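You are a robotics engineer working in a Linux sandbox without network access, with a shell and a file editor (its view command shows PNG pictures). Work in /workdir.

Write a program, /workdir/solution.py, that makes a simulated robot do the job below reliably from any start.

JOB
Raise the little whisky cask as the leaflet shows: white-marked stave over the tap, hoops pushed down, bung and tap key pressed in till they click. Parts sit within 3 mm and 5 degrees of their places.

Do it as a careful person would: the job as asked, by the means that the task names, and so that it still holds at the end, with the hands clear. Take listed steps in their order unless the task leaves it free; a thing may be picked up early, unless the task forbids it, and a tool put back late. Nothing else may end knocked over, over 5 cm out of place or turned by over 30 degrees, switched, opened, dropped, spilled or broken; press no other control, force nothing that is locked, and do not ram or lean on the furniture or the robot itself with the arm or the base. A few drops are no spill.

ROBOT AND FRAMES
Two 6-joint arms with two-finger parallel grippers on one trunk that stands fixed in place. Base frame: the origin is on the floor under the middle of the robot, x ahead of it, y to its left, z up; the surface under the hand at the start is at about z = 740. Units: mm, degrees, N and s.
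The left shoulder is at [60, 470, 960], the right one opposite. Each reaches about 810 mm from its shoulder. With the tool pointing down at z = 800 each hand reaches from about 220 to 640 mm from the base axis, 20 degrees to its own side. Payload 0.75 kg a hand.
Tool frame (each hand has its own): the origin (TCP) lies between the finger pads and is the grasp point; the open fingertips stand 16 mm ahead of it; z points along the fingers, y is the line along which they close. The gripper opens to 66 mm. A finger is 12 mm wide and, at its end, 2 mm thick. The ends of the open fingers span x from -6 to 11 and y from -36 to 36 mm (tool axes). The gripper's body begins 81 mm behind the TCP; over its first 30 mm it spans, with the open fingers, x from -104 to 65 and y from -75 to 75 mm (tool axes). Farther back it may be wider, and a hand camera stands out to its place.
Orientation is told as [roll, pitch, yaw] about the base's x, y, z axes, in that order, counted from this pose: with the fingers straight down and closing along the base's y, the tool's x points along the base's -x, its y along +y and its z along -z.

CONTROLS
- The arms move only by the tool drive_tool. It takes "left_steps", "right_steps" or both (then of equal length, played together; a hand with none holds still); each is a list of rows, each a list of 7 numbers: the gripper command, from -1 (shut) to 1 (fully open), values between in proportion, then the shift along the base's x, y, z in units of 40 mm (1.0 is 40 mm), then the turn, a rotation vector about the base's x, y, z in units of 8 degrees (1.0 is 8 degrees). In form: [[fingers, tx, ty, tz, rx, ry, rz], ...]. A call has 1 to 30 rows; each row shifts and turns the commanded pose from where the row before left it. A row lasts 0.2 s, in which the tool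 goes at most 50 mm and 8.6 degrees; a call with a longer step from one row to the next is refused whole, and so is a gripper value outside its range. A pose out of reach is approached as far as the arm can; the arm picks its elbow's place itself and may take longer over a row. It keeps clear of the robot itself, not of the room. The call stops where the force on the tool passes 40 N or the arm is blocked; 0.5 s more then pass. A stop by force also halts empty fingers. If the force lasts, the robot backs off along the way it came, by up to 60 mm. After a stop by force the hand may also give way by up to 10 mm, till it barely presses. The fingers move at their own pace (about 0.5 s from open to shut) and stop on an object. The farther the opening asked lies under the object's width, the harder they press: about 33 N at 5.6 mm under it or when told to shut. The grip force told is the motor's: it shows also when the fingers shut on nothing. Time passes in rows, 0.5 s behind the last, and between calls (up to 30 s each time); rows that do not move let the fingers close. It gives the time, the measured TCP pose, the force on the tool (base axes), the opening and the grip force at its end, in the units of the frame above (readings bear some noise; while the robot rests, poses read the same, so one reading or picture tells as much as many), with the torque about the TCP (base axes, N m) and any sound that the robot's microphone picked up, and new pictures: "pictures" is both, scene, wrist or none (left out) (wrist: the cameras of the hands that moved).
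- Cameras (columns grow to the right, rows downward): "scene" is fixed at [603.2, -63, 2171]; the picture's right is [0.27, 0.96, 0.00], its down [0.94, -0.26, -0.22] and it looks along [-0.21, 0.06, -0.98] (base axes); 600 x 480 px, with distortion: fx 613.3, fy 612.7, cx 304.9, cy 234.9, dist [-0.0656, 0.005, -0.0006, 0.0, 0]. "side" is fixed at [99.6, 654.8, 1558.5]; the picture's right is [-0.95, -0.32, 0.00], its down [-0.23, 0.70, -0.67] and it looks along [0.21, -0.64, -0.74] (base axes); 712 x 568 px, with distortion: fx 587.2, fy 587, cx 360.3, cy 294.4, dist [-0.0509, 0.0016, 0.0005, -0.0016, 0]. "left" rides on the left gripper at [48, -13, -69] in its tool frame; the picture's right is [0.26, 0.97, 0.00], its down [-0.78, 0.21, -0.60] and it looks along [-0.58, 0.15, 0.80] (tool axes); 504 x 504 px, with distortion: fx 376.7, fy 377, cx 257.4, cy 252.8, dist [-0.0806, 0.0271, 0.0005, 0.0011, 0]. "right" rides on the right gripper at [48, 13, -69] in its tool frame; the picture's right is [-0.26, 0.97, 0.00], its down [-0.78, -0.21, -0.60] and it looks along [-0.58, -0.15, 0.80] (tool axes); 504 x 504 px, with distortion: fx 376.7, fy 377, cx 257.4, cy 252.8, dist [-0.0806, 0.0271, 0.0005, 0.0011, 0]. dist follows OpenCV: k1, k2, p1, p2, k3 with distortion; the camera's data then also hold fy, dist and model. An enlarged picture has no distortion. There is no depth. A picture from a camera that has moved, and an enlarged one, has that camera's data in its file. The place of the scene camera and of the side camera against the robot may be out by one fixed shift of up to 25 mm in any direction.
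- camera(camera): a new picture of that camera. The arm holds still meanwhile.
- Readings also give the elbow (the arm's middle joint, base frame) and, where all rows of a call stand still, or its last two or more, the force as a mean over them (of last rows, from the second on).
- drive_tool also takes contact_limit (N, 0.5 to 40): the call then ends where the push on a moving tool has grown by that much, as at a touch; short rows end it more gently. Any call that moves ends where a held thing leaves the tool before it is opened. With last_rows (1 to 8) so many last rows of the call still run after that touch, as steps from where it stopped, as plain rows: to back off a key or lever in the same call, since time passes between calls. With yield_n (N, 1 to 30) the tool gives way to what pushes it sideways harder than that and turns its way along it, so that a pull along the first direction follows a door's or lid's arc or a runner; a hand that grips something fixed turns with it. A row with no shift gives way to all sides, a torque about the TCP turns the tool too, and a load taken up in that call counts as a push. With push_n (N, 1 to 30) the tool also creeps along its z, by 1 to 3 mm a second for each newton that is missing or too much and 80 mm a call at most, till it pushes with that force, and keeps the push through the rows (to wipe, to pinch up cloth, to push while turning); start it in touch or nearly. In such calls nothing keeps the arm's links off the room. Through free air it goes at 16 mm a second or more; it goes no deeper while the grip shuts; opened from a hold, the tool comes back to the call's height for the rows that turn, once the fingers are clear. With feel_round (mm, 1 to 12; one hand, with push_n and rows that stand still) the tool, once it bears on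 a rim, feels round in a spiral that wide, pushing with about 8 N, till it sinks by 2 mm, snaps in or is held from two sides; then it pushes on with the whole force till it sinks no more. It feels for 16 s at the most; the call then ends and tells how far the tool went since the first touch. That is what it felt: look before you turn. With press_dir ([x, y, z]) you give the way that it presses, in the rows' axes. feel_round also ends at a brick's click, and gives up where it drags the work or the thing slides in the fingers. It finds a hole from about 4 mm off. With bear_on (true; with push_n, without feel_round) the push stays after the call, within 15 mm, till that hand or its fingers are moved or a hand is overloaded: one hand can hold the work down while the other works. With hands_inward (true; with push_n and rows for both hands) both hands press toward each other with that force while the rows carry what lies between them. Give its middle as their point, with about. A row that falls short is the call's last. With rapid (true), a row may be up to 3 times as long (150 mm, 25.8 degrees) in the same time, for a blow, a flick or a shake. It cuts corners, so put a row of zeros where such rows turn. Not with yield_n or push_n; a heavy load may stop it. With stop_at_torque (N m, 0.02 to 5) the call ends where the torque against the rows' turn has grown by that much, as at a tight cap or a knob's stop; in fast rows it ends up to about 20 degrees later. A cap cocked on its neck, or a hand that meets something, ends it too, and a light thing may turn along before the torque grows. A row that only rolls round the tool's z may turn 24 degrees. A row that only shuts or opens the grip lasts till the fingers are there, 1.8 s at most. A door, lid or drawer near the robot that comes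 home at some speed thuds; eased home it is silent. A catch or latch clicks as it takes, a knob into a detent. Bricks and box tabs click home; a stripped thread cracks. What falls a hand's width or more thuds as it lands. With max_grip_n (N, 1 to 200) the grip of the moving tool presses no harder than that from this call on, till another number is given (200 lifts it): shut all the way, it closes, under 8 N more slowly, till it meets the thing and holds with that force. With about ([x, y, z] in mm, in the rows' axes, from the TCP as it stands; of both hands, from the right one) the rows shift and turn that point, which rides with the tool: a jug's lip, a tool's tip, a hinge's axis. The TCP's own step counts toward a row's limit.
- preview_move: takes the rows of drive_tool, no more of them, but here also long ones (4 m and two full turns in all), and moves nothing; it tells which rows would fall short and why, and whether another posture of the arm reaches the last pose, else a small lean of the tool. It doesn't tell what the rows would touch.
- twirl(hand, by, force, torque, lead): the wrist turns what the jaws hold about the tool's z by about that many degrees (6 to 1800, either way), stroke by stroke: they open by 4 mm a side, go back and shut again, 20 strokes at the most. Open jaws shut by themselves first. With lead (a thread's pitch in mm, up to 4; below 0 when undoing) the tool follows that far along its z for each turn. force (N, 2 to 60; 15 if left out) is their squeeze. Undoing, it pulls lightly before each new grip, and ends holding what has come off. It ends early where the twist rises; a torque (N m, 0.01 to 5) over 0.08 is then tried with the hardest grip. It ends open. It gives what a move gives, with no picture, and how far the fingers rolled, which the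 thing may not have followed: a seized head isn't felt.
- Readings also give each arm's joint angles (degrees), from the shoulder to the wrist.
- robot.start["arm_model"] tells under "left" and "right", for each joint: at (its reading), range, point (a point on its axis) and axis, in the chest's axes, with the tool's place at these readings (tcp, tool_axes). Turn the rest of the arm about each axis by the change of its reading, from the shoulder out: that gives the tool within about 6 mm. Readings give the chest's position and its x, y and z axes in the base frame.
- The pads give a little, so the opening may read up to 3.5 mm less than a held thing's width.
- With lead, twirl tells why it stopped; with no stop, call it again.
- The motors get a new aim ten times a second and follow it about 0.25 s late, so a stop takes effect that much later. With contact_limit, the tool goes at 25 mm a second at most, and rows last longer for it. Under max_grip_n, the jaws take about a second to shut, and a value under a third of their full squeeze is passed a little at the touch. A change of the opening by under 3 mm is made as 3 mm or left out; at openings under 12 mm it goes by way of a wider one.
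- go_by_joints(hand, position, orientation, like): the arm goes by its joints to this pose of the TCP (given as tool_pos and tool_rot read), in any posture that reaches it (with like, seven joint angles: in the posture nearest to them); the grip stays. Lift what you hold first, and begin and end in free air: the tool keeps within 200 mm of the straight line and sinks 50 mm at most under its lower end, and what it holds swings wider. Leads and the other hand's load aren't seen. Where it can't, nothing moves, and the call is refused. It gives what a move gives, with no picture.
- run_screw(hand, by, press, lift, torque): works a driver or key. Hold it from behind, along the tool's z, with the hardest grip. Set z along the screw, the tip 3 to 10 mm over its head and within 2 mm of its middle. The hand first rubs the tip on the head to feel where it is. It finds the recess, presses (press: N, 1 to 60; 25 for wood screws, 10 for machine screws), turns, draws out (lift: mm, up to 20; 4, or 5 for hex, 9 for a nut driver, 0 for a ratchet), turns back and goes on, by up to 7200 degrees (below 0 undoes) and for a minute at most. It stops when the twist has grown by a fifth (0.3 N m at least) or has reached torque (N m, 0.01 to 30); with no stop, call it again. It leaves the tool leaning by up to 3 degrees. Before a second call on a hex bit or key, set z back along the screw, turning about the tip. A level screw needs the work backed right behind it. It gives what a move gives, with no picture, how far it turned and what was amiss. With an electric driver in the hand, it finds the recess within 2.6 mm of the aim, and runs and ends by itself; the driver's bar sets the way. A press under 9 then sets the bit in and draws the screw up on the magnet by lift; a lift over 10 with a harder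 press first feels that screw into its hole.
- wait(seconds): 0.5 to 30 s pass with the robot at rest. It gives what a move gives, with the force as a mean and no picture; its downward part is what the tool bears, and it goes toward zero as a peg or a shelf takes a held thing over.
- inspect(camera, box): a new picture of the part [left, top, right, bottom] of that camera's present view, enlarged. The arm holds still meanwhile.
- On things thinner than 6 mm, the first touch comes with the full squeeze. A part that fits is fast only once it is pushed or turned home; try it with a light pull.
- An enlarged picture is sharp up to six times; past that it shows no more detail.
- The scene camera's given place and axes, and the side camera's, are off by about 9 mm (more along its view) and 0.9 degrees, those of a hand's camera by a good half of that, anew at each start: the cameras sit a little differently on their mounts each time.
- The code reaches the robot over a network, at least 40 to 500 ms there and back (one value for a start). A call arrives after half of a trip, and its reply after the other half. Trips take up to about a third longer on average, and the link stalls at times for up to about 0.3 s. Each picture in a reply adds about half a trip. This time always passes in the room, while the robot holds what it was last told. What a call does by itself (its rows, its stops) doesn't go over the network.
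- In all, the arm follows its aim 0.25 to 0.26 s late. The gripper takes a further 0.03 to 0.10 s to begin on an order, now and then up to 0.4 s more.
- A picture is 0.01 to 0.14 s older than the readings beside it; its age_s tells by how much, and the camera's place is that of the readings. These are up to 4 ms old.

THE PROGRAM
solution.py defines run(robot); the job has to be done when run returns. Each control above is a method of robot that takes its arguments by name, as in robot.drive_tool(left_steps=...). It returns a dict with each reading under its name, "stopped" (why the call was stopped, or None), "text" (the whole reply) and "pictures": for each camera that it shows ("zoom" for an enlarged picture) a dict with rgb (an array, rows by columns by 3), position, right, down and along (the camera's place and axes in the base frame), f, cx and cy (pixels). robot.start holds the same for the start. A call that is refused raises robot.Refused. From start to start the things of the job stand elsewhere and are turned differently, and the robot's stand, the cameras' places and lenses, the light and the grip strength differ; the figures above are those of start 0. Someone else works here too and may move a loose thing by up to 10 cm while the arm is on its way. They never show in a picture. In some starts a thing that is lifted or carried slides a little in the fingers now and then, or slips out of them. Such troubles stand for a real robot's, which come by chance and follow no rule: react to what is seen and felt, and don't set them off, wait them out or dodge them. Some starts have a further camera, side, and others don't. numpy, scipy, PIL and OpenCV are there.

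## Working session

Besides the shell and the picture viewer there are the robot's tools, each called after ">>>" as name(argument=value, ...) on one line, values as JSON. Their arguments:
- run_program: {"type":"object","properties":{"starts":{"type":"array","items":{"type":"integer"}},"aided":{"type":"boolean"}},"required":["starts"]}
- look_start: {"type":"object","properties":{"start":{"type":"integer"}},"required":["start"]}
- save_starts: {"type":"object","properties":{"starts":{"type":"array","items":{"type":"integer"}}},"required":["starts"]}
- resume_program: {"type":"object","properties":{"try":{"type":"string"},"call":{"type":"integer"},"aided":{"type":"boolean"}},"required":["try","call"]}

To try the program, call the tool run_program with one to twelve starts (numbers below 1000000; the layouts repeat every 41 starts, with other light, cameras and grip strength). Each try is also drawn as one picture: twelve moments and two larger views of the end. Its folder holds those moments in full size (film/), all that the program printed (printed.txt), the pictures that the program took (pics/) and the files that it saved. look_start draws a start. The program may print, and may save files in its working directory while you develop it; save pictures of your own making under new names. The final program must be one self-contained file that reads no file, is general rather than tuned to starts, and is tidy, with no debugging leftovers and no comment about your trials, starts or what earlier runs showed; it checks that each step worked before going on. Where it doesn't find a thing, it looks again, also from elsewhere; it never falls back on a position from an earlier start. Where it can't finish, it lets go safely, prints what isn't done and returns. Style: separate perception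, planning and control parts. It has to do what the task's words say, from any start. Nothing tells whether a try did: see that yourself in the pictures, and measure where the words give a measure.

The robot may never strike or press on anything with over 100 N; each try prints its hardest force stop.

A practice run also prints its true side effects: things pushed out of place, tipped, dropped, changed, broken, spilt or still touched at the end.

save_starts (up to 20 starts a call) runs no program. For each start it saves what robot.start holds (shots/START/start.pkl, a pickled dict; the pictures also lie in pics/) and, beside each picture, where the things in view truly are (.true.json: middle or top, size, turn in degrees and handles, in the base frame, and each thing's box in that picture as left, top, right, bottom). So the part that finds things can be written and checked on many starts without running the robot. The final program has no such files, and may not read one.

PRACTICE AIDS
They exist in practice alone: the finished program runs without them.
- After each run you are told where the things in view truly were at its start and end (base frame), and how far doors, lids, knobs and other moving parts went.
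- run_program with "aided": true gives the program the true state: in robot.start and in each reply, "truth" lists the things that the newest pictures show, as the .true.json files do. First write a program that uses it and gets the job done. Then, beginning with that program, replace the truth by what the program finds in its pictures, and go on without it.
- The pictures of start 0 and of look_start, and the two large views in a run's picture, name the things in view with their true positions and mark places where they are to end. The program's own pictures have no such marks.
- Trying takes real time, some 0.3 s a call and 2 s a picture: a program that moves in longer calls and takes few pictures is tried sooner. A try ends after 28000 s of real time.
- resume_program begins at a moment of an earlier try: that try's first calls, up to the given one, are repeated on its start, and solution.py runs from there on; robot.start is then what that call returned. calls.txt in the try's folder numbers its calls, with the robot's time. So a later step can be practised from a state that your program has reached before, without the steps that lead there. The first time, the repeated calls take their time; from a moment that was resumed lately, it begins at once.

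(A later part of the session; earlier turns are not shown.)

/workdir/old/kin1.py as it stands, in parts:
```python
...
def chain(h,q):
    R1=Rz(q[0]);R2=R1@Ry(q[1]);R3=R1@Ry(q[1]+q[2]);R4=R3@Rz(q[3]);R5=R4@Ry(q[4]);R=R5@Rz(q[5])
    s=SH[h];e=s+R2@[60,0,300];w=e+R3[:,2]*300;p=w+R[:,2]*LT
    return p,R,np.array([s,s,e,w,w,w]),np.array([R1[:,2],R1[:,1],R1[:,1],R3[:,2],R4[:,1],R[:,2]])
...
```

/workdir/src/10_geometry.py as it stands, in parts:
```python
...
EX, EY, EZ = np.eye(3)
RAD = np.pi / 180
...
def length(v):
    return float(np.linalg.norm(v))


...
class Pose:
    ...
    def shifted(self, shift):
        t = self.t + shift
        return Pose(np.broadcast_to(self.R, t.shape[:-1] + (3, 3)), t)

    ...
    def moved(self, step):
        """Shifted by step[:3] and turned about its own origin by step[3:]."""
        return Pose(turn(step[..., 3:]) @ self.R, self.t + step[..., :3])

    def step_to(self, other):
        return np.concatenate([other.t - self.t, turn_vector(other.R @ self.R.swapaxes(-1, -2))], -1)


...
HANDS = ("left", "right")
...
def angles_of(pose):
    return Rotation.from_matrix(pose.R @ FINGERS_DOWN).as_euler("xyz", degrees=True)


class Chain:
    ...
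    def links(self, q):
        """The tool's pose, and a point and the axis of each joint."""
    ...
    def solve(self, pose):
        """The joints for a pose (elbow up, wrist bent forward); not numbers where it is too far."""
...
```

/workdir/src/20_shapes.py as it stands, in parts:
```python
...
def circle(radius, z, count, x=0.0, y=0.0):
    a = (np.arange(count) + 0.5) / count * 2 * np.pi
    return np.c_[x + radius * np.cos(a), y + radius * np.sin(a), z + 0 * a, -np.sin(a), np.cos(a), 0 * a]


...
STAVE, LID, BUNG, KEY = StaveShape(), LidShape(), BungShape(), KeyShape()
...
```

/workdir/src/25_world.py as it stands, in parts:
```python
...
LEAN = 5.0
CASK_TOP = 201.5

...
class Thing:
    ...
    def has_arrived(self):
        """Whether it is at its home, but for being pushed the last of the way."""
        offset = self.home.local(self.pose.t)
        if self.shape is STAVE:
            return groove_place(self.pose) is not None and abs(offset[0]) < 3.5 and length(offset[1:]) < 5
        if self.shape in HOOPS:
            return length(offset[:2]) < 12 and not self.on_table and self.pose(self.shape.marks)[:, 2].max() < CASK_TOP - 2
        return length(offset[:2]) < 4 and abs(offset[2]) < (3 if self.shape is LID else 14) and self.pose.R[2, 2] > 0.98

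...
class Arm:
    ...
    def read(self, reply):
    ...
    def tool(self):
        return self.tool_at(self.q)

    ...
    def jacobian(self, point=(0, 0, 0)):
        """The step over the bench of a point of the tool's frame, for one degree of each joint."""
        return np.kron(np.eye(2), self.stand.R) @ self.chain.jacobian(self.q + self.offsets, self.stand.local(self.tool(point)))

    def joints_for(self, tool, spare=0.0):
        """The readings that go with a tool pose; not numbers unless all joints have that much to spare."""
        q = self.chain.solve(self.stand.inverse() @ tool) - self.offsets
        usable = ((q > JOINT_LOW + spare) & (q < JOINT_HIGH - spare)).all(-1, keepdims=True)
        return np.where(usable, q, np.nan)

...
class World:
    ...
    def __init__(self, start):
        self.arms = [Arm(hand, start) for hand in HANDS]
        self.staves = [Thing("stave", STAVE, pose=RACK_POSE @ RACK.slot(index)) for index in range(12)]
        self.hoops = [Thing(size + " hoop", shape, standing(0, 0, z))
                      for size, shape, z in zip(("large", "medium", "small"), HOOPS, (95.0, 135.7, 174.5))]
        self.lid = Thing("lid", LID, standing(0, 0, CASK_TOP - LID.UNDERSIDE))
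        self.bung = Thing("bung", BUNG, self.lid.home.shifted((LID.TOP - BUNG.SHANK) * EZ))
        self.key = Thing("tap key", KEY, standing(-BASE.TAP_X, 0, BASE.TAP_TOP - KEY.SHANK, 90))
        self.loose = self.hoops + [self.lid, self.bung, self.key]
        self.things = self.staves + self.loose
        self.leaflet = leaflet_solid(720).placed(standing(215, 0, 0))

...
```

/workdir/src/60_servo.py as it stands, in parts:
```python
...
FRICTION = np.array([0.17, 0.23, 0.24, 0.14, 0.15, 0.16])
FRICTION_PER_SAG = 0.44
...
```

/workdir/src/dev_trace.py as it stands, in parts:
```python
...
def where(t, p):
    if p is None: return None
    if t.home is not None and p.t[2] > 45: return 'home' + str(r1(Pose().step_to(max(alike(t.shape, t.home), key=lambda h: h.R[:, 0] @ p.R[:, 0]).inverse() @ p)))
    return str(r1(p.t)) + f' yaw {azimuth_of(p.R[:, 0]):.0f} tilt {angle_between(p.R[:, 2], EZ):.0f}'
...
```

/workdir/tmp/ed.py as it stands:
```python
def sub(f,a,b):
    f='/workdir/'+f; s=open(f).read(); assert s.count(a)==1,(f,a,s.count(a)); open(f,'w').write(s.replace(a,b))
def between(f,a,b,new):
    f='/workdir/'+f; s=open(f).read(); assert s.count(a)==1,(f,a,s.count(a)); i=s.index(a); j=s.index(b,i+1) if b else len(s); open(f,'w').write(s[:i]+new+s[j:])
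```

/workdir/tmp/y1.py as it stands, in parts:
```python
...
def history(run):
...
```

```bash
cd /workdir; cat > tmp/y4.py <<'EOF'
exec(open('/workdir/tmp/y1.py').read().split("if __name__")[0])
np.set_printoptions(precision=2)
for run,h in (('015_start7','left'),('015_start14','left'),('015_start0','left'),('015_start14','right')):
    R=history(run)[h]; D=[]
    ch=R[0]['arm'].chain
    tau=np.array([-(ch.jacobian(r['q']).T@np.r_[np.array(r['F'])/RAD/1000,r['M']]) for r in R])
    lead=np.array([r['C'][-1]-r['q']+r['sag'] for r in R]); dq=np.array([r['q']-r['q0'] for r in R])
    # fit stiffness on lag-1 differences in cartesian metric
    W=np.array([1,1,1,4,4,4.]); A=[];b=[]
    for k in range(1,len(R)):
        if np.abs(dq[k]).max()<4:
            J=ch.jacobian(R[k]['q'])*W[:,None]; A.append(J*(tau[k]-tau[k-1])); b.append(J@(lead[k]-lead[k-1]))
    A=np.vstack(A); b=np.concatenate(b); c=np.linalg.lstsq(A,b,rcond=None)[0]; print(run,h,'compliance',c.round(3))
    D=np.array([ch.tool(r['C'][-1]).step_to(ch.tool(r['q']-r['sag']+c*t)) for r,t in zip(R,tau)])
    for lag in (1,2,4,16,64): print('  lag',lag,(1.48*np.median(np.abs(D[lag:]-D[:-lag]),0)).round(2).tolist())
    if run[-1]=='7':
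        for k,r in enumerate(R):
            if 446<=r['n']<=459 or 466<=r['n']<=472: print(r['n'],'D',D[k],'lead',c*tau[k],'dq',dq[k])
    print([np.median(D[k:k+60,:3],0).round(1).tolist() for k in range(0,len(D),60)])
EOF
timeout 300 python3 tmp/y4.py
```

```text
015_start7 left compliance [-0.02  0.61 -0.77  0.56  0.55  1.58]
  lag 1 [2.19, 2.2, 3.84, 0.37, 0.39, 0.3]
  lag 2 [3.11, 2.82, 5.13, 0.51, 0.46, 0.41]
  lag 4 [3.63, 3.31, 4.92, 0.52, 0.52, 0.38]
  lag 16 [3.98, 3.18, 5.64, 0.6, 0.52, 0.37]
  lag 64 [3.41, 3.23, 4.64, 0.61, 0.46, 0.53]
446 D [ 1.71  0.98  3.06 -0.51 -0.4  -0.29] lead [-0.   -0.46  1.55  0.02 -0.94 -0.01] dq [ 0.03  1.92 -3.89 -0.01  3.09 -0.12]
447 D [ 3.25 -1.57  1.19  0.19  0.33 -0.04] lead [ 0.01 -0.06 -0.57 -0.07  0.47 -0.09] dq [-0.02  0.01 -0.2   0.01  1.13 -0.59]
448 D [ 4.76 -2.7   0.13  0.37  0.29 -0.08] lead [ 0.01  0.45 -1.76 -0.05  1.1   0.08] dq [-0.01  0.04  0.49  0.11 -1.14  0.28]
449 D [ 5.59 -2.99 -5.61  0.64  0.22 -0.31] lead [-0.    0.82 -2.2   0.02  1.24 -0.02] dq [ 0.   -0.47  1.42 -0.04 -0.84  0.02]
450 D [ 2.46  2.4  -5.77  0.88  0.33 -0.24] lead [-0.   -1.23  0.89  0.01 -0.06  0.  ] dq [-0.01 -0.07 -0.72  0.01  0.67 -0.12]
451 D [ 0.58  0.47  0.16  0.35  0.05 -0.16] lead [-0.   -0.83  0.98  0.01 -0.33  0.02] dq [ 1.18 -0.11 -1.68 -0.5   1.    1.19]
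452 D [ 2.54 -1.98  8.56 -0.67 -0.49 -0.17] lead [ 0.    0.06  0.33 -0.03 -0.26 -0.01] dq [-0.    0.67  0.58 -0.06 -0.52  0.03]
453 D [ 4.88 -3.54 -1.39  0.33  0.43 -0.3 ] lead [ 0.01  0.65 -1.9  -0.02  1.14  0.04] dq [-0.2   0.03  0.18  0.06  0.07 -0.2 ]
454 D [ 3.9  -3.33 -1.06  0.45  0.57 -0.29] lead [ 0.    0.34 -1.76  0.04  1.17  0.01] dq [-0.01  0.02  0.13  0.01  0.02 -0.05]
455 D [ 3.73 -3.46 -2.46  0.45  0.46 -0.28] lead [ 0.    0.28 -1.72  0.01  1.13  0.02] dq [-0.01 -0.33  0.68  0.22 -0.63  0.02]
456 D [-2.46 -1.71 -4.14  0.62  0.19 -0.2 ] lead [-0.01 -0.71  0.81  0.05 -0.23  0.02] dq [ 0.33 -0.12  0.13 -0.07 -0.04  0.41]
457 D [ 0.8  -5.29  3.28  0.05 -0.01 -0.08] lead [ 0.    0.31 -1.02  0.01  0.55  0.04] dq [-0.05  0.15  2.47 -0.2  -3.14  0.12]
458 D [ 1.01  2.13 -1.95  0.35  0.2  -0.03] lead [ 0.   -1.11  1.17  0.   -0.33 -0.  ] dq [-0.19 -0.1  -3.71  0.27  3.79 -0.41]
459 D [ 4.08 -3.15 -0.16  0.3   0.1  -0.15] lead [ 0.01  0.71 -1.9  -0.04  1.08 -0.02] dq [-1.08  0.06  0.29  0.39 -0.19 -1.01]
466 D [ 5.15 -1.12 -4.56  0.86  0.44  0.27] lead [ 0.   -0.13 -1.01 -0.06  0.79 -0.02] dq [-0.07 -0.04 -0.25 -0.13  0.28  0.22]
467 D [ 0.38 -1.38 -3.02  0.4   0.43 -0.11] lead [-0.   -0.42  0.82  0.03 -0.41  0.01] dq [ 1.17 -0.15 -1.04 -0.69  0.65  1.23]
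468 D [-0.19 -0.68  5.4  -0.59  0.06 -0.29] lead [ 0.01 -0.61  1.49 -0.1  -0.8   0.02] dq [ 0.02  0.45  0.64  0.28 -0.63 -0.06]
469 D [ 2.86  0.55 -1.97  0.5   0.57  0.04] lead [ 0.01 -1.14  0.46 -0.13  0.18 -0.02] dq [-0.15  0.13 -0.2   0.32  0.17 -0.17]
470 D [ 4.67 -0.87 -6.39  1.08  0.44  0.05] lead [ 0.01 -0.38 -0.48 -0.11  0.56  0.01] dq [-0.05 -0.11 -0.05  0.02  0.06 -0.08]
471 D [ 2.86 -2.11 -2.37  0.62  0.7  -0.07] lead [ 0.   -0.5  -0.77 -0.03  0.81 -0.03] dq [ 0.01 -0.34  0.07 -0.72 -0.02  0.4 ]
472 D [-0.79 -3.4   1.62  0.17  0.48 -0.43] lead [-0.01 -0.28 -0.13  0.11  0.22  0.07] dq [ 0.58 -0.08 -0.79 -0.09  0.53  0.57]
[[0.2, -1.5, 1.1], [2.5, -2.3, 0.9], [2.2, -2.7, -0.5], [2.9, -2.8, 0.6], [2.9, -2.1, -0.9], [3.7, -2.8, 1.5]]
015_start14 left compliance [ 0.16  0.39 -0.15  0.04  0.13  0.65]
  lag 1 [1.69, 1.71, 3.6, 0.38, 0.44, 0.25]
  lag 2 [2.34, 2.49, 5.96, 0.57, 0.68, 0.35]
  lag 4 [3.05, 2.85, 7.88, 0.76, 0.86, 0.36]
  lag 16 [2.56, 2.55, 6.92, 0.68, 0.76, 0.36]
  lag 64 [2.93, 2.81, 7.68, 0.8, 0.83, 0.42]
[[0.5, -0.1, 1.9], [1.4, -0.1, -0.3], [0.8, -0.3, 3.4], [0.9, 2.0, 2.6], [0.2, 1.9, 5.1], [-0.8, 1.5, 2.4], [0.2, 0.4, 0.4], [-1.3, 1.6, 2.1], [-1.1, 1.8, 2.5], [-2.1, 2.5, 3.2], [-1.1, 0.4, 1.0], [0.0, 1.1, 2.3]]
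015_start0 left compliance [ 0.18  0.44 -0.3   0.12  0.21  0.95]
  lag 1 [1.74, 1.96, 3.74, 0.4, 0.33, 0.23]
  lag 2 [2.51, 3.02, 5.06, 0.55, 0.52, 0.31]
  lag 4 [3.49, 3.84, 6.3, 0.71, 0.57, 0.32]
  lag 16 [3.36, 3.45, 6.34, 0.68, 0.57, 0.31]
  lag 64 [3.25, 3.25, 6.78, 0.66, 0.64, 0.35]
[[0.4, -0.4, 1.1], [-0.2, -0.9, 1.3], [-0.4, -1.1, -1.1], [-2.1, 1.1, 2.9], [-1.1, -0.4, 2.7], [-0.3, -2.7, 0.6], [-1.9, -0.2, 1.1], [-1.6, -2.1, -1.6], [-1.4, -2.1, -4.5]]
015_start14 right compliance [ 0.02  0.7  -0.64  0.01  0.4   1.97]
  lag 1 [2.5, 2.55, 5.37, 0.51, 0.51, 0.25]
  lag 2 [2.94, 2.51, 5.44, 0.53, 0.43, 0.32]
  lag 4 [3.72, 3.51, 6.34, 0.57, 0.55, 0.37]
  lag 16 [3.57, 3.45, 6.3, 0.55, 0.62, 0.4]
  lag 64 [3.48, 3.28, 5.57, 0.49, 0.47, 0.47]
[[1.5, -0.3, 3.9], [2.4, 0.3, 3.8]]
```

```bash
cd /workdir; cat > tmp/y5.py <<'EOF'
exec(open('/workdir/tmp/y1.py').read().split("if __name")[0])
np.set_printoptions(precision=2)
DATA=[]
for run in ('015_start7','015_start14','015_start0','015_start3','015_start2'):
    try: H=history(run)
    except Exception as e: print(run,e); continue
    for h in HANDS:
        R=[r for r in H[h] if r['n']<445 or run.endswith('7')]
        if len(R)<20: continue
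        for r in R: r['J']=r['arm'].chain.jacobian(r['q']); r['Ji']=np.linalg.inv(r['J'])
        DATA.append((run,h,R))
def sim(R,f0,fs,gain,keep=1.0,ks=np.ones(6),slack=True):
    d=np.zeros(6); E=[]
    for r in R:
        f=f0+fs*np.abs(r['sag']); q=r['q0'].copy(); off=r['Ji']@d+r['sag']*ks
        for c in r['C']: q=np.clip(q,c+off-f,c+off+f)
        e=r['q']-q; E.append(r['J']@e)
        if slack:
            dq=r['q']-r['q0']; unexpected=(np.abs(q-r['q0'])<1e-9)&(np.abs(dq)>.2)
            e=np.where(unexpected,r['q']+np.sign(dq)*f-c-off,e)
        d=keep*d+gain*np.clip(r['J']@e,-5,5)
    return np.array(E)
def score(*a,**k):
    E=np.vstack([sim(R,*a,**k) for _,_,R in DATA]); return np.mean(np.minimum(np.abs(E),5),0),np.percentile(np.abs(E[:,:3]),95,axis=0)
if __name__=='__main__':
    print([(a,b,len(c)) for a,b,c in DATA])
    for m in ([1]*6,[.7,1.05,.8,.6,.6,.6],[.6,1,.7,.45,.45,.45]):
        m=np.array(m)
        for g in (0,.1,.25,.5,.8): print(m,g,*score(FRICTION*m,FRICTION_PER_SAG*m,g),'noslack',score(FRICTION*m,FRICTION_PER_SAG*m,g,slack=False)[0][:3])
EOF
timeout 500 python3 tmp/y5.py
```

```text
[('015_start7', 'left', 339), ('015_start7', 'right', 129), ('015_start14', 'left', 290), ('015_start14', 'right', 60), ('015_start0', 'left', 277), ('015_start0', 'right', 55)]
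[1 1 1 1 1 1] 0 [1.02 0.94 1.37 0.18 0.17 0.15] [2.8  2.63 4.  ] noslack [1.02 0.94 1.37]
[1 1 1 1 1 1] 0.1 [0.6  0.61 1.17 0.15 0.16 0.13] [1.66 1.63 3.14] noslack [0.6  0.6  1.17]
[1 1 1 1 1 1] 0.25 [0.62 0.6  1.16 0.15 0.15 0.13] [1.68 1.66 3.27] noslack [0.62 0.6  1.15]
[1 1 1 1 1 1] 0.5 [0.65 0.63 1.17 0.15 0.16 0.14] [1.81 1.86 3.44] noslack [0.65 0.63 1.16]
[1 1 1 1 1 1] 0.8 [0.71 0.68 1.21 0.16 0.17 0.15] [2.01 2.03 3.82] noslack [0.71 0.68 1.21]
[0.7  1.05 0.8  0.6  0.6  0.6 ] 0 [1.08 0.96 1.2  0.18 0.17 0.15] [2.94 2.57 3.7 ] noslack [1.08 0.96 1.2 ]
[0.7  1.05 0.8  0.6  0.6  0.6 ] 0.1 [0.6  0.6  0.98 0.15 0.15 0.13] [1.72 1.6  2.93] noslack [0.6  0.6  0.97]
[0.7  1.05 0.8  0.6  0.6  0.6 ] 0.25 [0.61 0.59 0.98 0.15 0.15 0.13] [1.76 1.63 2.95] noslack [0.61 0.59 0.97]
[0.7  1.05 0.8  0.6  0.6  0.6 ] 0.5 [0.64 0.6  1.01 0.15 0.15 0.13] [1.84 1.73 3.03] noslack [0.64 0.6  1.  ]
[0.7  1.05 0.8  0.6  0.6  0.6 ] 0.8 [0.68 0.64 1.07 0.15 0.16 0.15] [2.12 1.93 3.17] noslack [0.68 0.64 1.06]
[0.6  1.   0.7  0.45 0.45 0.45] 0 [1.13 1.   1.29 0.18 0.17 0.15] [2.99 2.62 3.86] noslack [1.13 1.   1.29]
[0.6  1.   0.7  0.45 0.45 0.45] 0.1 [0.64 0.63 1.08 0.16 0.16 0.13] [1.84 1.68 2.9 ] noslack [0.64 0.63 1.07]
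[0.6  1.   0.7  0.45 0.45 0.45] 0.25 [0.64 0.62 1.07 0.15 0.15 0.13] [1.81 1.7  3.05] noslack [0.64 0.62 1.06]
[0.6  1.   0.7  0.45 0.45 0.45] 0.5 [0.67 0.63 1.1  0.15 0.16 0.14] [1.9  1.76 3.23] noslack [0.67 0.63 1.09]
[0.6  1.   0.7  0.45 0.45 0.45] 0.8 [0.71 0.66 1.15 0.16 0.17 0.15] [2.19 1.99 3.5 ] noslack [0.71 0.66 1.15]
```

```bash
cd /workdir; cat > tmp/y6.py <<'EOF'
exec(open('/workdir/tmp/y5.py').read().split("if __name__==")[0])
from scipy.optimize import least_squares
for run in ('014_start1','014_start3','014_start4'):
    try: H=history(run)
    except Exception as e: print(run,e); continue
    for h in HANDS:
        R=H[h]
        if len(R)<60: continue
        for r in R: r['J']=r['arm'].chain.jacobian(r['q']); r['Ji']=np.linalg.inv(r['J'])
        DATA.append((run,h,R))
for _,_,R in DATA:
    for r in R:
        C=r['C']
        if len(C)>3:
            s=np.sign(np.round(np.diff(C,axis=0),2)); keep=np.r_[True,(s[1:]!=s[:-1]).any(1),True]; r['C']=C[keep]
W=np.array([1,1,1,4,4,4.])
p0=np.r_[FRICTION*[.7,1.05,.8,.6,.6,.6],np.full(6,.44),np.ones(6)]; sd=np.r_[np.full(6,.1),np.full(6,.1),np.full(6,.2)]
def res(p,D): return np.r_[np.vstack([sim(R,p[:6],p[6:12],.2,ks=p[12:],slack=False)*W for _,_,R in D]).ravel(),(p-p0)/sd]
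r=least_squares(res,p0,args=(DATA,),loss='soft_l1',diff_step=.03,max_nfev=12); p=r.x; print(p.reshape(3,6))
for g in (.1,.2,.35,.5): print(g,*score(p[:6],p[6:12],g,ks=p[12:],slack=False))
p0=p.copy(); sd[6:12]=.01
for d in DATA:
    if len(d[2])>200:
        a=np.mean(np.minimum(np.abs(sim(d[2],p[:6],p[6:12],.2,ks=p[12:])),5),0)
        x=least_squares(res,p0,args=([d],),loss='soft_l1',diff_step=.03,max_nfev=8).x
        print(d[0],d[1],x[:6],x[12:],a[:3],np.mean(np.minimum(np.abs(sim(d[2],x[:6],x[6:12],.2,ks=x[12:])),5),0)[:3])
EOF
timeout 560 python3 tmp/y6.py
```

```text
[[0.15 0.13 0.34 0.11 0.15 0.14]
 [0.44 0.59 0.13 0.25 0.22 0.45]
 [1.   1.   1.03 1.2  0.71 1.07]]
0.1 [0.58 0.56 0.83 0.14 0.14 0.12] [1.52 1.46 2.62]
0.2 [0.58 0.55 0.84 0.13 0.14 0.12] [1.55 1.47 2.65]
0.35 [0.59 0.55 0.86 0.13 0.14 0.13] [1.56 1.58 2.63]
0.5 [0.61 0.57 0.88 0.13 0.14 0.13] [1.7  1.63 2.63]
015_start7 left [0.15 0.19 0.36 0.12 0.17 0.14] [1.   1.08 1.12 1.46 0.73 1.07] [0.62 0.64 1.29] [0.62 0.64 1.22]
015_start14 left [0.14 0.13 0.36 0.1  0.14 0.15] [1.   0.99 1.06 1.05 0.41 1.07] [0.55 0.56 0.78] [0.54 0.57 0.76]
015_start0 left [0.13 0.13 0.33 0.12 0.16 0.13] [1.   0.98 0.91 1.33 0.67 1.07] [0.56 0.48 0.66] [0.55 0.47 0.66]
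014_start1 left [0.16 0.12 0.3  0.11 0.14 0.12] [1.   0.99 1.04 1.12 0.63 1.07] [0.57 0.51 0.76] [0.56 0.5  0.75]
014_start3 left [0.18 0.14 0.38 0.12 0.13 0.12] [1.   0.95 1.07 1.15 0.73 1.07] [0.51 0.47 0.64] [0.48 0.45 0.62]
014_start4 left [0.15 0.13 0.33 0.13 0.12 0.13] [1.   0.98 1.05 1.16 0.63 1.07] [0.61 0.56 0.89] [0.61 0.56 0.89]
```

```bash
cd /workdir
grep "at_rest \(lid\|bung\|tap\)" runs/015_start*/log.txt | cut -c1-150 | head -20; grep -h "at_rest .* 1 sup" runs/015_start*/log.txt | grep BAD | cut -c1-130 | head -20; grep -h "FOUND \(bung\|tap\)" runs/01[45]_start*/log.txt | cut -c1-100 | sort -u -k3 | head -30; grep -v "look\|travel\|   line\|settle" runs/015_start14/log.txt | awk '$1>=800' | cut -c1-190 | head -50
```

```text
runs/015_start0/log.txt: 840 1503.8  at_rest lid 1 sup 0.72 n 88 c -0.12 BAD [-131.1, 141.8, 0.2] yaw 165 tilt 0 TRUE-seen [0.1, -0.9, -0.2] tilt 0
runs/015_start0/log.txt: 847 1512.0  at_rest lid 2 sup 0.82 n 209 c 0.92 [-131.3, 141.6, 0.1] yaw 165 tilt 0 TRUE-seen [0.3, -0.7, -0.1] tilt 0
runs/015_start0/log.txt: 849 1515.5  at_rest lid 1 sup 0.80 n 91 c -0.12 BAD [-130.9, 141.6, 0.2] yaw 165 tilt 0 TRUE-seen [-0.1, -0.7, -0.2] tilt 0
runs/015_start0/log.txt: 856 1523.7  at_rest lid 2 sup 0.80 n 207 c 0.92 [-131.3, 141.7, 0.1] yaw 165 tilt 0 TRUE-seen [0.3, -0.8, -0.1] tilt 0
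runs/015_start0/log.txt: 858 1527.1  at_rest lid 1 sup 0.78 n 90 c -0.13 BAD [-131.1, 141.6, 0.3] yaw 165 tilt 0 TRUE-seen [0.0, -0.7, -0.3] tilt 0
runs/015_start0/log.txt: 865 1535.3  at_rest lid 2 sup 0.81 n 209 c 0.93 [-131.3, 141.6, 0.1] yaw 165 tilt 0 TRUE-seen [0.3, -0.7, -0.1] tilt 0
runs/015_start0/log.txt: 867 1538.8  at_rest lid 1 sup 0.87 n 90 c -0.13 BAD [-130.9, 141.7, 0.3] yaw 165 tilt 0 TRUE-seen [-0.1, -0.8, -0.3] tilt 0
runs/015_start0/log.txt: 874 1547.0  at_rest lid 2 sup 0.80 n 209 c 0.92 [-131.3, 141.8, 0.2] yaw 165 tilt 0 TRUE-seen [0.3, -0.9, -0.2] tilt 0
runs/015_start0/log.txt: 876 1550.4  at_rest lid 1 sup 0.84 n 89 c -0.14 BAD [-131.1, 141.7, 0.3] yaw 165 tilt 0 TRUE-seen [0.1, -0.8, -0.3] tilt 0
runs/015_start0/log.txt: 883 1558.6  at_rest lid 2 sup 0.80 n 209 c 0.92 [-131.2, 141.7, 0.2] yaw 165 tilt 0 TRUE-seen [0.2, -0.8, -0.2] tilt 0
runs/015_start0/log.txt: 885 1562.0  at_rest lid 1 sup 0.87 n 89 c -0.14 BAD [-131.1, 141.9, 0.3] yaw 165 tilt 0 TRUE-seen [0.1, -1.0, -0.3] tilt 0
runs/015_start0/log.txt: 892 1570.2  at_rest lid 2 sup 0.82 n 209 c 0.94 [-131.3, 141.8, 0.2] yaw 165 tilt 0 TRUE-seen [0.3, -0.9, -0.2] tilt 0
runs/015_start0/log.txt: 894 1573.7  at_rest lid 1 sup 0.84 n 90 c -0.15 BAD [-131.0, 141.8, 0.2] yaw 165 tilt 0 TRUE-seen [-0.0, -0.9, -0.2] tilt 0
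runs/015_start0/log.txt: 901 1581.9  at_rest lid 2 sup 0.80 n 209 c 0.93 [-131.3, 141.7, 0.2] yaw 165 tilt 0 TRUE-seen [0.3, -0.8, -0.2] tilt 0
runs/015_start0/log.txt: 903 1585.3  at_rest lid 1 sup 0.82 n 91 c -0.17 BAD [-130.9, 141.7, 0.4] yaw 165 tilt 0 TRUE-seen [-0.1, -0.8, -0.4] tilt 0
runs/015_start0/log.txt: 910 1593.7  at_rest lid 2 sup 0.79 n 209 c 0.91 [-131.3, 141.7, 0.2] yaw 165 tilt 0 TRUE-seen [0.3, -0.8, -0.2] tilt 0
runs/015_start14/log.txt: 793 1664.5  at_rest lid 1 sup 0.91 n 108 c 0.83 [-97.7, 144.0, 0.2] yaw 15 tilt 0 TRUE-seen [0.7, 0.9, -0.2] tilt 0
runs/015_start14/log.txt: 821 1719.8  at_rest lid 2 sup 0.85 n 260 c 1.00 home[-0.6, -0.1, 1.5, -0.4, 0.0, 0.0] TRUE-seen [-0.4, 0.9, -0.6] tilt 0
runs/015_start14/log.txt: 825 1734.0  at_rest bung 1 sup 0.92 n 75 c 0.48 [-145.3, 32.3, -0.1] yaw 30 tilt 0 
runs/015_start14/log.txt: 854 1789.4  at_rest bung 2 sup 0.85 n 137 c 1.00 home[0.3, -0.3, 8.1, 0.7, -0.8, 0.0] 
 369  643.9  at_rest stave0>0 1 sup 0.56 n 18 c 1.00 BAD home[-0.1, -0.0, 0.0, 0.1, 0.0, -0.5] TRUE-seen [0.5, -1.2, -0.3] tilt 5
 840 1503.8  at_rest lid 1 sup 0.72 n 88 c -0.12 BAD [-131.1, 141.8, 0.2] yaw 165 tilt 0 TRUE-seen [0.1, -0.9, -0.2] tilt 0
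 849 1515.5  at_rest lid 1 sup 0.80 n 91 c -0.12 BAD [-130.9, 141.6, 0.2] yaw 165 tilt 0 TRUE-seen [-0.1, -0.7, -0.2] tilt 0
 858 1527.1  at_rest lid 1 sup 0.78 n 90 c -0.13 BAD [-131.1, 141.6, 0.3] yaw 165 tilt 0 TRUE-seen [0.0, -0.7, -0.3] tilt 0
 867 1538.8  at_rest lid 1 sup 0.87 n 90 c -0.13 BAD [-130.9, 141.7, 0.3] yaw 165 tilt 0 TRUE-seen [-0.1, -0.8, -0.3] tilt 0
 876 1550.4  at_rest lid 1 sup 0.84 n 89 c -0.14 BAD [-131.1, 141.7, 0.3] yaw 165 tilt 0 TRUE-seen [0.1, -0.8, -0.3] tilt 0
 885 1562.0  at_rest lid 1 sup 0.87 n 89 c -0.14 BAD [-131.1, 141.9, 0.3] yaw 165 tilt 0 TRUE-seen [0.1, -1.0, -0.3] tilt 0
 894 1573.7  at_rest lid 1 sup 0.84 n 90 c -0.15 BAD [-131.0, 141.8, 0.2] yaw 165 tilt 0 TRUE-seen [-0.0, -0.9, -0.2] tilt 0
 903 1585.3  at_rest lid 1 sup 0.82 n 91 c -0.17 BAD [-130.9, 141.7, 0.4] yaw 165 tilt 0 TRUE-seen [-0.1, -0.8, -0.4] tilt 0
 429  865.3  at_rest stave0>0 1 sup 0.59 n 17 c 1.00 BAD home[-0.7, -0.1, 0.0, 0.1, -0.0, -0.3] TRUE-seen [0.6, 0.2, -0.3] tilt 5
 429  865.3  at_rest stave10>10 1 sup 0.60 n 20 c 1.00 BAD home[-0.3, -0.1, -0.0, 0.2, -0.0, 0.4] TRUE-seen [0.6, 1.4, -0.3] tilt 
 125  192.6 FOUND bung [-135.4, -296.0, -0.1] yaw -0 tilt 0 
  30   76.0 FOUND bung [-145.0, 31.6, -0.0] yaw -0 tilt 0 
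  40   89.3 FOUND bung [181.7, -289.5, -0.0] yaw -0 tilt 0 
  76  162.1 FOUND tap key [-128.9, -327.2, 12.5] yaw 139 tilt 103 
  68  108.5 FOUND tap key [148.0, -71.1, 12.5] yaw -11 tilt 103 
 800 1674.8   shut 30.6
 806 1694.2  in_fingers 2 sup 0.76 n 182 c 1.00 [0.2, -0.1, -0.1, 0.2, -0.2, -0.1] TRUE-seen [-0.2, 1.0, -0.6] tilt 1
 814 1705.7  lowered True [-0.5, -0.1, 0.2, -0.2, -0.1, 0.0]
 821 1719.8  at_rest lid 2 sup 0.85 n 260 c 1.00 home[-0.6, -0.1, 1.5, -0.4, 0.0, 0.0] TRUE-seen [-0.4, 0.9, -0.6] tilt 0
 822 1721.8 CHECKPOINT before pressing in the bung
 822 1721.8 TAKE left bung grip 9 slant 10 [-145.0, 31.6, -0.0] yaw 30 tilt 0
 825 1734.0  at_rest bung 1 sup 0.92 n 75 c 0.48 [-145.3, 32.3, -0.1] yaw 30 tilt 0 
 835 1747.7   shut 26.4
 841 1762.8  in_fingers 2 sup 0.83 n 123 c 1.00 [0.3, -0.0, -0.5, 0.2, 0.3, -0.1] 
 846 1770.8  lowered True [-0.9, 0.5, 0.2, -0.3, -0.2, 0.3]
 854 1789.4  at_rest bung 2 sup 0.85 n 137 c 1.00 home[0.3, -0.3, 8.1, 0.7, -0.8, 0.0] 
 854 1789.4 TAKE left bung grip 13 slant 11 home[-0.3, 0.2, 8.1, -0.9, 0.6, 0.0]
 857 1799.0  at_rest bung 1 sup 0.82 n 76 c 1.00 home[0.1, 0.2, 8.0, -0.8, 0.4, 0.0] 
 861 1806.5   shut 26.5
 861 1806.5  PRESS [-0.0, -0.0, -26.0] at [0.6, -0.8, 244.0] 13.0
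 862 1808.1    pressing [450.8, 95.0, 994.9] F [2.6, -3.1, 9.7] w 26.5
 863 1809.6    pressing [450.2, 95.1, 994.1] F [7.9, -7.2, 14.8] w 26.5
 864 1811.2    pressing [450.1, 95.6, 993.4] F [1.4, -2.9, 14.7] w 26.5
 865 1812.7    pressing [450.0, 95.7, 991.9] F [1.0, -1.6, 17.0] w 26.5
 866 1814.3 TEXT heard: snap
 866 1814.3    pressing [450.2, 95.5, 990.2] F [5.9, -4.5, 19.0] w 26.5
 867 1815.8    pressing [450.2, 95.6, 990.1] F [3.7, -3.1, 20.0] w 26.5
 868 1817.2    pressing [449.5, 96.4, 990.4] F [4.3, -3.8, 0.8] w 26.5
 868 1817.2  pressed to [-0.9, 0.9, 238.4] click False
 876 1833.0  at_rest bung 2 sup 0.85 n 149 c 1.00 home[0.5, 0.5, 2.9, -0.8, 1.8, -0.0] 
 876 1833.0 TAKE left bung grip 13 slant 12 home[0.5, 0.5, 2.9, -0.8, 1.8, -0.0]
 878 1840.5  at_rest bung 1 sup 0.86 n 76 c 1.00 home[0.3, 0.3, 2.2, -0.7, 1.3, -0.0] 
 883 1849.2   shut 26.5
 883 1849.2  PRESS [-0.0, -0.0, -30.0] at [0.0, -1.4, 237.5] 7.2
 884 1850.8    pressing [450.4, 94.4, 989.3] F [6.3, -5.2, 13.1] w 26.5
 885 1852.3    pressing [450.2, 94.7, 989.2] F [8.7, -6.5, 17.5] w 26.5
 886 1853.9    pressing [449.9, 94.9, 989.1] F [3.3, -2.6, 16.8] w 26.5
 887 1855.4    pressing [449.8, 95.0, 988.6] F [4.8, -3.7, 20.6] w 26.5
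 888 1856.8    pressing [449.6, 95.1, 988.8] F [7.2, -6.6, 4.9] w 26.5
 888 1856.8  pressed to [-0.9, -0.6, 236.8] click False
 896 1872.6  at_rest bung 2 sup 0.85 n 131 c 1.00 home[0.7, 0.2, 2.2, -1.1, 1.9, -0.0] 
 896 1872.6 TAKE left bung grip 13 slant 12 home[0.8, -0.2, 2.2, 0.0, 2.2, -0.0]
 898 1879.1  at_rest bung 1 sup 0.82 n 62 c 1.00 home[0.5, -0.2, 2.1, 0.3, 1.9, 0.0] 
 903 1887.7   shut 26.3
 903 1887.7  PRESS [-0.0, -0.0, -34.0] at [-0.0, -0.8, 238.2] 7.1
 904 1889.3    pressing [451.0, 95.4, 989.4] F [5.5, -5.8, 13.0] w 26.3
 905 1890.8    pressing [450.6, 95.7, 989.4] F [5.0, -4.9, 15.8] w 26.3
 906 1892.4    pressing [450.4, 96.0, 989.1] F [3.7, -3.5, 18.7] w 26.3
 907 1893.9    pressing [450.3, 96.1, 989.0] F [6.7, -6.6, 25.3] w 26.3
 908 1895.4    pressing [450.1, 96.3, 989.3] F [7.3, -6.5, 3.5] w 26.3
 908 1895.4  pressed to [-0.7, 0.0, 237.8] click False
 916 1913.8  at_rest bung 2 sup 0.90 n 136 c 1.00 home[0.7, 0.6, 2.3, 0.1, 1.9, -0.0] 
 916 1913.8 TAKE left bung grip 13 slant 12 home[0.7, 0.6, 2.3, 0.1, 1.9, -0.0]
 919 1925.6  at_rest bung 1 sup 0.90 n 72 c 1.00 home[0.6, 0.8, 2.1, 0.2, 1.4, -0.0] 
 923 1933.1   shut 26.3
```

```bash
cd /workdir; cp -r src old/src_ctx5; cat > src/60_servo.py <<'EOF'

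# ======================================================================================
# Control: moving the soft arms
# ======================================================================================

class Mishap(Exception):
    """A step did not go as planned."""


ROW_UNITS = np.array([40, 40, 40, 8, 8, 8.0])
ROW_TIME = 0.2
GIVE_PER_NM = np.array([0.15, 0.135, 0.113, 0.65, 0.45, 0.62])
FRICTION = np.array([0.15, 0.13, 0.34, 0.11, 0.15, 0.14])
FRICTION_PER_SAG = np.array([0.44, 0.59, 0.13, 0.23, 0.27, 0.44])
MM_PER_DEGREE = np.array([1, 1, 1, 4, 4, 4.0])


class Servo:
    """Drives one arm.  Its joints sag and stick, so the commanded posture (the aim) has to lead them."""

    def __init__(self, robot, world, arm):
        self.robot, self.world, self.arm = robot, world, arm
        self.aim, self.aim_known, self.fingers = arm.q, False, 1.0
        self.reply, self.clicked = None, False

    def call(self, control, **arguments):
        try:
            self.reply = getattr(self.robot, control)(**arguments)
        except self.robot.Refused as refusal:
            raise Mishap(f"{control} was refused: {refusal}") from refusal
        for arm in self.world.arms if "left_tool_pos" in self.reply else ():
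            arm.read(self.reply)
        self.clicked |= any(word in str(self.reply.get("heard")) for word in ("click", "snap"))
        if self.reply.get("stopped"):
            self.aim, self.aim_known = self.arm.q, False
            raise Mishap(self.reply["stopped"])

    def sag(self, q):
        tool, points, axes = self.arm.chain.links(q)
        torque = 0
        for mass, centre, joints in ((0.8, points[..., 2, :], 2), (0.65, points[..., 3, :], 3), (0.8, tool((-5, 0, -116)), 6)):
            lever = (np.cross(centre[..., None, :] - points, -EZ) * axes).sum(-1) / 1000
            torque = torque + 9.81 * mass * lever * (np.arange(6) < joints)
        return GIVE_PER_NM * torque

    def friction(self, q):
        return FRICTION + FRICTION_PER_SAG * np.abs(self.sag(q))

    def aim_for(self, q, change=0.0):
        """The aim that lets the joints come to rest at q after moving by this change."""
        return q - self.sag(q) + self.friction(q) * np.clip(change / 0.06, -1, 1)

    def take_over(self):
        """Name the commanded pose outright, so that later rows count from a known one."""
        aim = self.aim_for(self.arm.q)
        pose = self.arm.chain.tool(aim)
        with contextlib.suppress(Mishap):
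            self.call("go_by_joints", hand=self.arm.hand, position=pose.t.tolist(), orientation=angles_of(pose).tolist(),
                      like=np.insert(aim * self.arm.chain.signs, 2, 0).tolist())
            self.aim, self.aim_known = aim, True

    def play(self, aims, free=True):
        """Send these aims as rows.  Where a free move ends tells how the commanded pose has crept."""
        arm, chain, fine, expected = self.arm, self.arm.chain, [self.aim], self.arm.q
        for aim in aims:
            step = chain.tool(fine[-1]).step_to(chain.tool(aim))
            parts = int(max(length(step[:3]) / 44, length(step[3:]) / 8.0)) + 1
            fine += list(np.linspace(fine[-1], aim, parts + 1)[1:])
            expected = expected + np.clip(0, aim - self.aim_for(expected, 1), aim - self.aim_for(expected, -1))
        poses = chain.tool(np.array(fine))
        rows = np.c_[np.full(len(fine) - 1, self.fingers), np.round(poses[:-1].step_to(poses[1:]) / ROW_UNITS, 6)]
        for first in range(0, len(rows), 30):
            self.call("drive_tool", **{arm.hand + "_steps": rows[first:first + 30].tolist()})
            self.aim = fine[min(first + 30, len(rows))]
        if free:
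            surprise = arm.q - expected
            self.aim = self.aim + 0.2 * surprise / max(1, length(chain.jacobian(arm.q) @ surprise * MM_PER_DEGREE) / 5)

    def go(self, postures, speed):
        """Through these postures at about this speed (mm/s), easing in and out of each."""
        if not np.isfinite(postures).all():
            raise Mishap("a pose is out of reach")
        if not self.aim_known:
            self.take_over()
        aims, here = [], self.arm.q
        for q in postures:
            poses = self.arm.chain.tool(np.linspace(here, q, 9))
            steps = poses[:-1].step_to(poses[1:]) * 8
            needed = max(np.linalg.norm(steps[:, :3], axis=1).max() / (speed * ROW_TIME),
                         np.linalg.norm(steps[:, 3:], axis=1).max() / min(7.5, speed / 12))
            pace = np.r_[0.25, 0.65, np.ones(int(needed - 0.8)), 0.65, 0.25] if needed > 1.8 else np.array([0.3, 0.7])
            aims += list(self.aim_for(here + np.outer(np.cumsum(pace) / pace.sum(), q - here), q - here))
            here = q
        self.play(aims + aims[-1:])

    def line(self, tool, speed):
        """In a straight line to a true tool pose."""
        start = self.arm.tool
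        step = start.step_to(tool)
        shares = np.linspace(0, 1, int(length(step[:3]) / 18 + length(step[3:]) / 12) + 2)[1:]
        self.go(self.arm.joints_for(start.moved(np.outer(shares, step)), -2), speed)

    def toward(self, tool, limit=np.inf):
        """The change of the joints that takes the tool toward a pose, by at most limit (mm)."""
        J = self.arm.jacobian() * MM_PER_DEGREE[:, None]
        miss = self.arm.tool.step_to(tool) * MM_PER_DEGREE
        return np.linalg.solve(J.T @ J + np.eye(6), J.T @ miss * min(1, limit / max(length(miss), 1e-6)))

    def settle(self, tool, tolerance, points=((0, 0, 0),), weights=(1, 1, 0.5), tries=5):
        """Correct what is left of a move, till these points of the tool's frame are near enough."""
        for _ in range(tries):
            if np.linalg.norm((tool(points) - self.arm.tool(points)) * weights, axis=1).max() < tolerance:
                break
            change = 0.9 * self.toward(tool, 6)
            self.play([self.aim_for(self.arm.q + change, change)] * 2)

    def press(self, force, point, depth):
        """Push a point of the tool's frame down by depth, with up to this force; a click ends the push."""
        arm, start, share, self.clicked = self.arm, self.arm.tool, 0.0, False
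        sunk = gained = felt = 0.0
        with contextlib.suppress(Mishap):
            for _ in range(14):
                q = arm.joints_for(start.shifted(-sunk * EZ), -5)
                q = q if np.isfinite(q).all() else arm.q
                J = arm.jacobian(point)[:3]
                give = GIVE_PER_NM * (J.T @ force) / RAD / 1000
                share += min((depth - sunk - gained) / -(J @ give)[2], 0.4, 1 - felt)
                share = np.clip(share, 0.05, 1.9)
                aim = self.aim_for(q, 0.3 * give) + share * give
                self.play(np.linspace(self.aim, aim, 4)[1:], free=False)
                gained = start(point)[2] - arm.tool(point)[2] - sunk
                sunk, felt = sunk + gained, -self.reply[arm.hand + "_ft_force"][2] / force[2]
                if self.clicked or sunk > depth - 0.8 or ((felt > 0.93 or share > 1.8) and gained < 0.5):
                    break
            self.play(np.linspace(self.aim, self.aim_for(arm.q), 4)[1:], free=False)

    def set_fingers(self, command, rows):
        """Work the fingers, with the joints' springs at ease."""
        if self.fingers != command:
            self.fingers = command
            self.play([self.aim_for(self.arm.q)] * rows, free=False)

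    def open_to(self, width):
        self.set_fingers(min(width / 33 - 1, 1.0), 2)

    def shut(self):
        self.set_fingers(-1.0, 3)


EOF
python3 - <<'EOF'
exec(open('/workdir/tmp/ed.py').read())
sub('src/25_world.py','(95.0, 135.7, 174.5)','(95.7, 135.7, 175.5)')
sub('src/25_world.py','CASK_TOP = 201.5','CASK_TOP = 202.3')
sub('src/25_world.py',"self.lid.home.shifted((LID.TOP - BUNG.SHANK) * EZ))","self.lid.home.shifted((LID.TOP - BUNG.SHANK + 1.2) * EZ))")
sub('src/25_world.py',"return length(offset[:2]) < 12 and not self.on_table and self.pose(self.shape.marks)[:, 2].max() < CASK_TOP - 2",
 "return length(offset[:2]) < 12 and not self.on_table and self.pose(circle(self.shape.radius, 0, 12)[:, :3])[:, 2].max() < CASK_TOP + 1")
EOF
grep -n "CASK_TOP" src/*.py
```

```text
src/25_world.py:18:CASK_TOP = 202.3
src/25_world.py:72:            return length(offset[:2]) < 12 and not self.on_table and self.pose(circle(self.shape.radius, 0, 12)[:, :3])[:, 2].max() < CASK_TOP + 1
src/25_world.py:144:        self.lid = Thing("lid", LID, standing(0, 0, CASK_TOP - LID.UNDERSIDE))
src/40_things.py:148:    heights = np.arange(0, CASK_TOP + 5 - home.t[2] if shape in HOOPS else 17, 8)
src/55_routes.py:72:    lift = max(52, CASK_TOP + 25 - pose.t[2]) if over_cask else 52
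src/55_routes.py:80:            pose = Pose(pose.R, (0, 0, CASK_TOP - 2.5))
src/67_lookout.py:65:        shots = self.views_round(circle(50, CASK_TOP + 1, 12)[:, :3], 2, (210, 250, 300), (50, 62))
```

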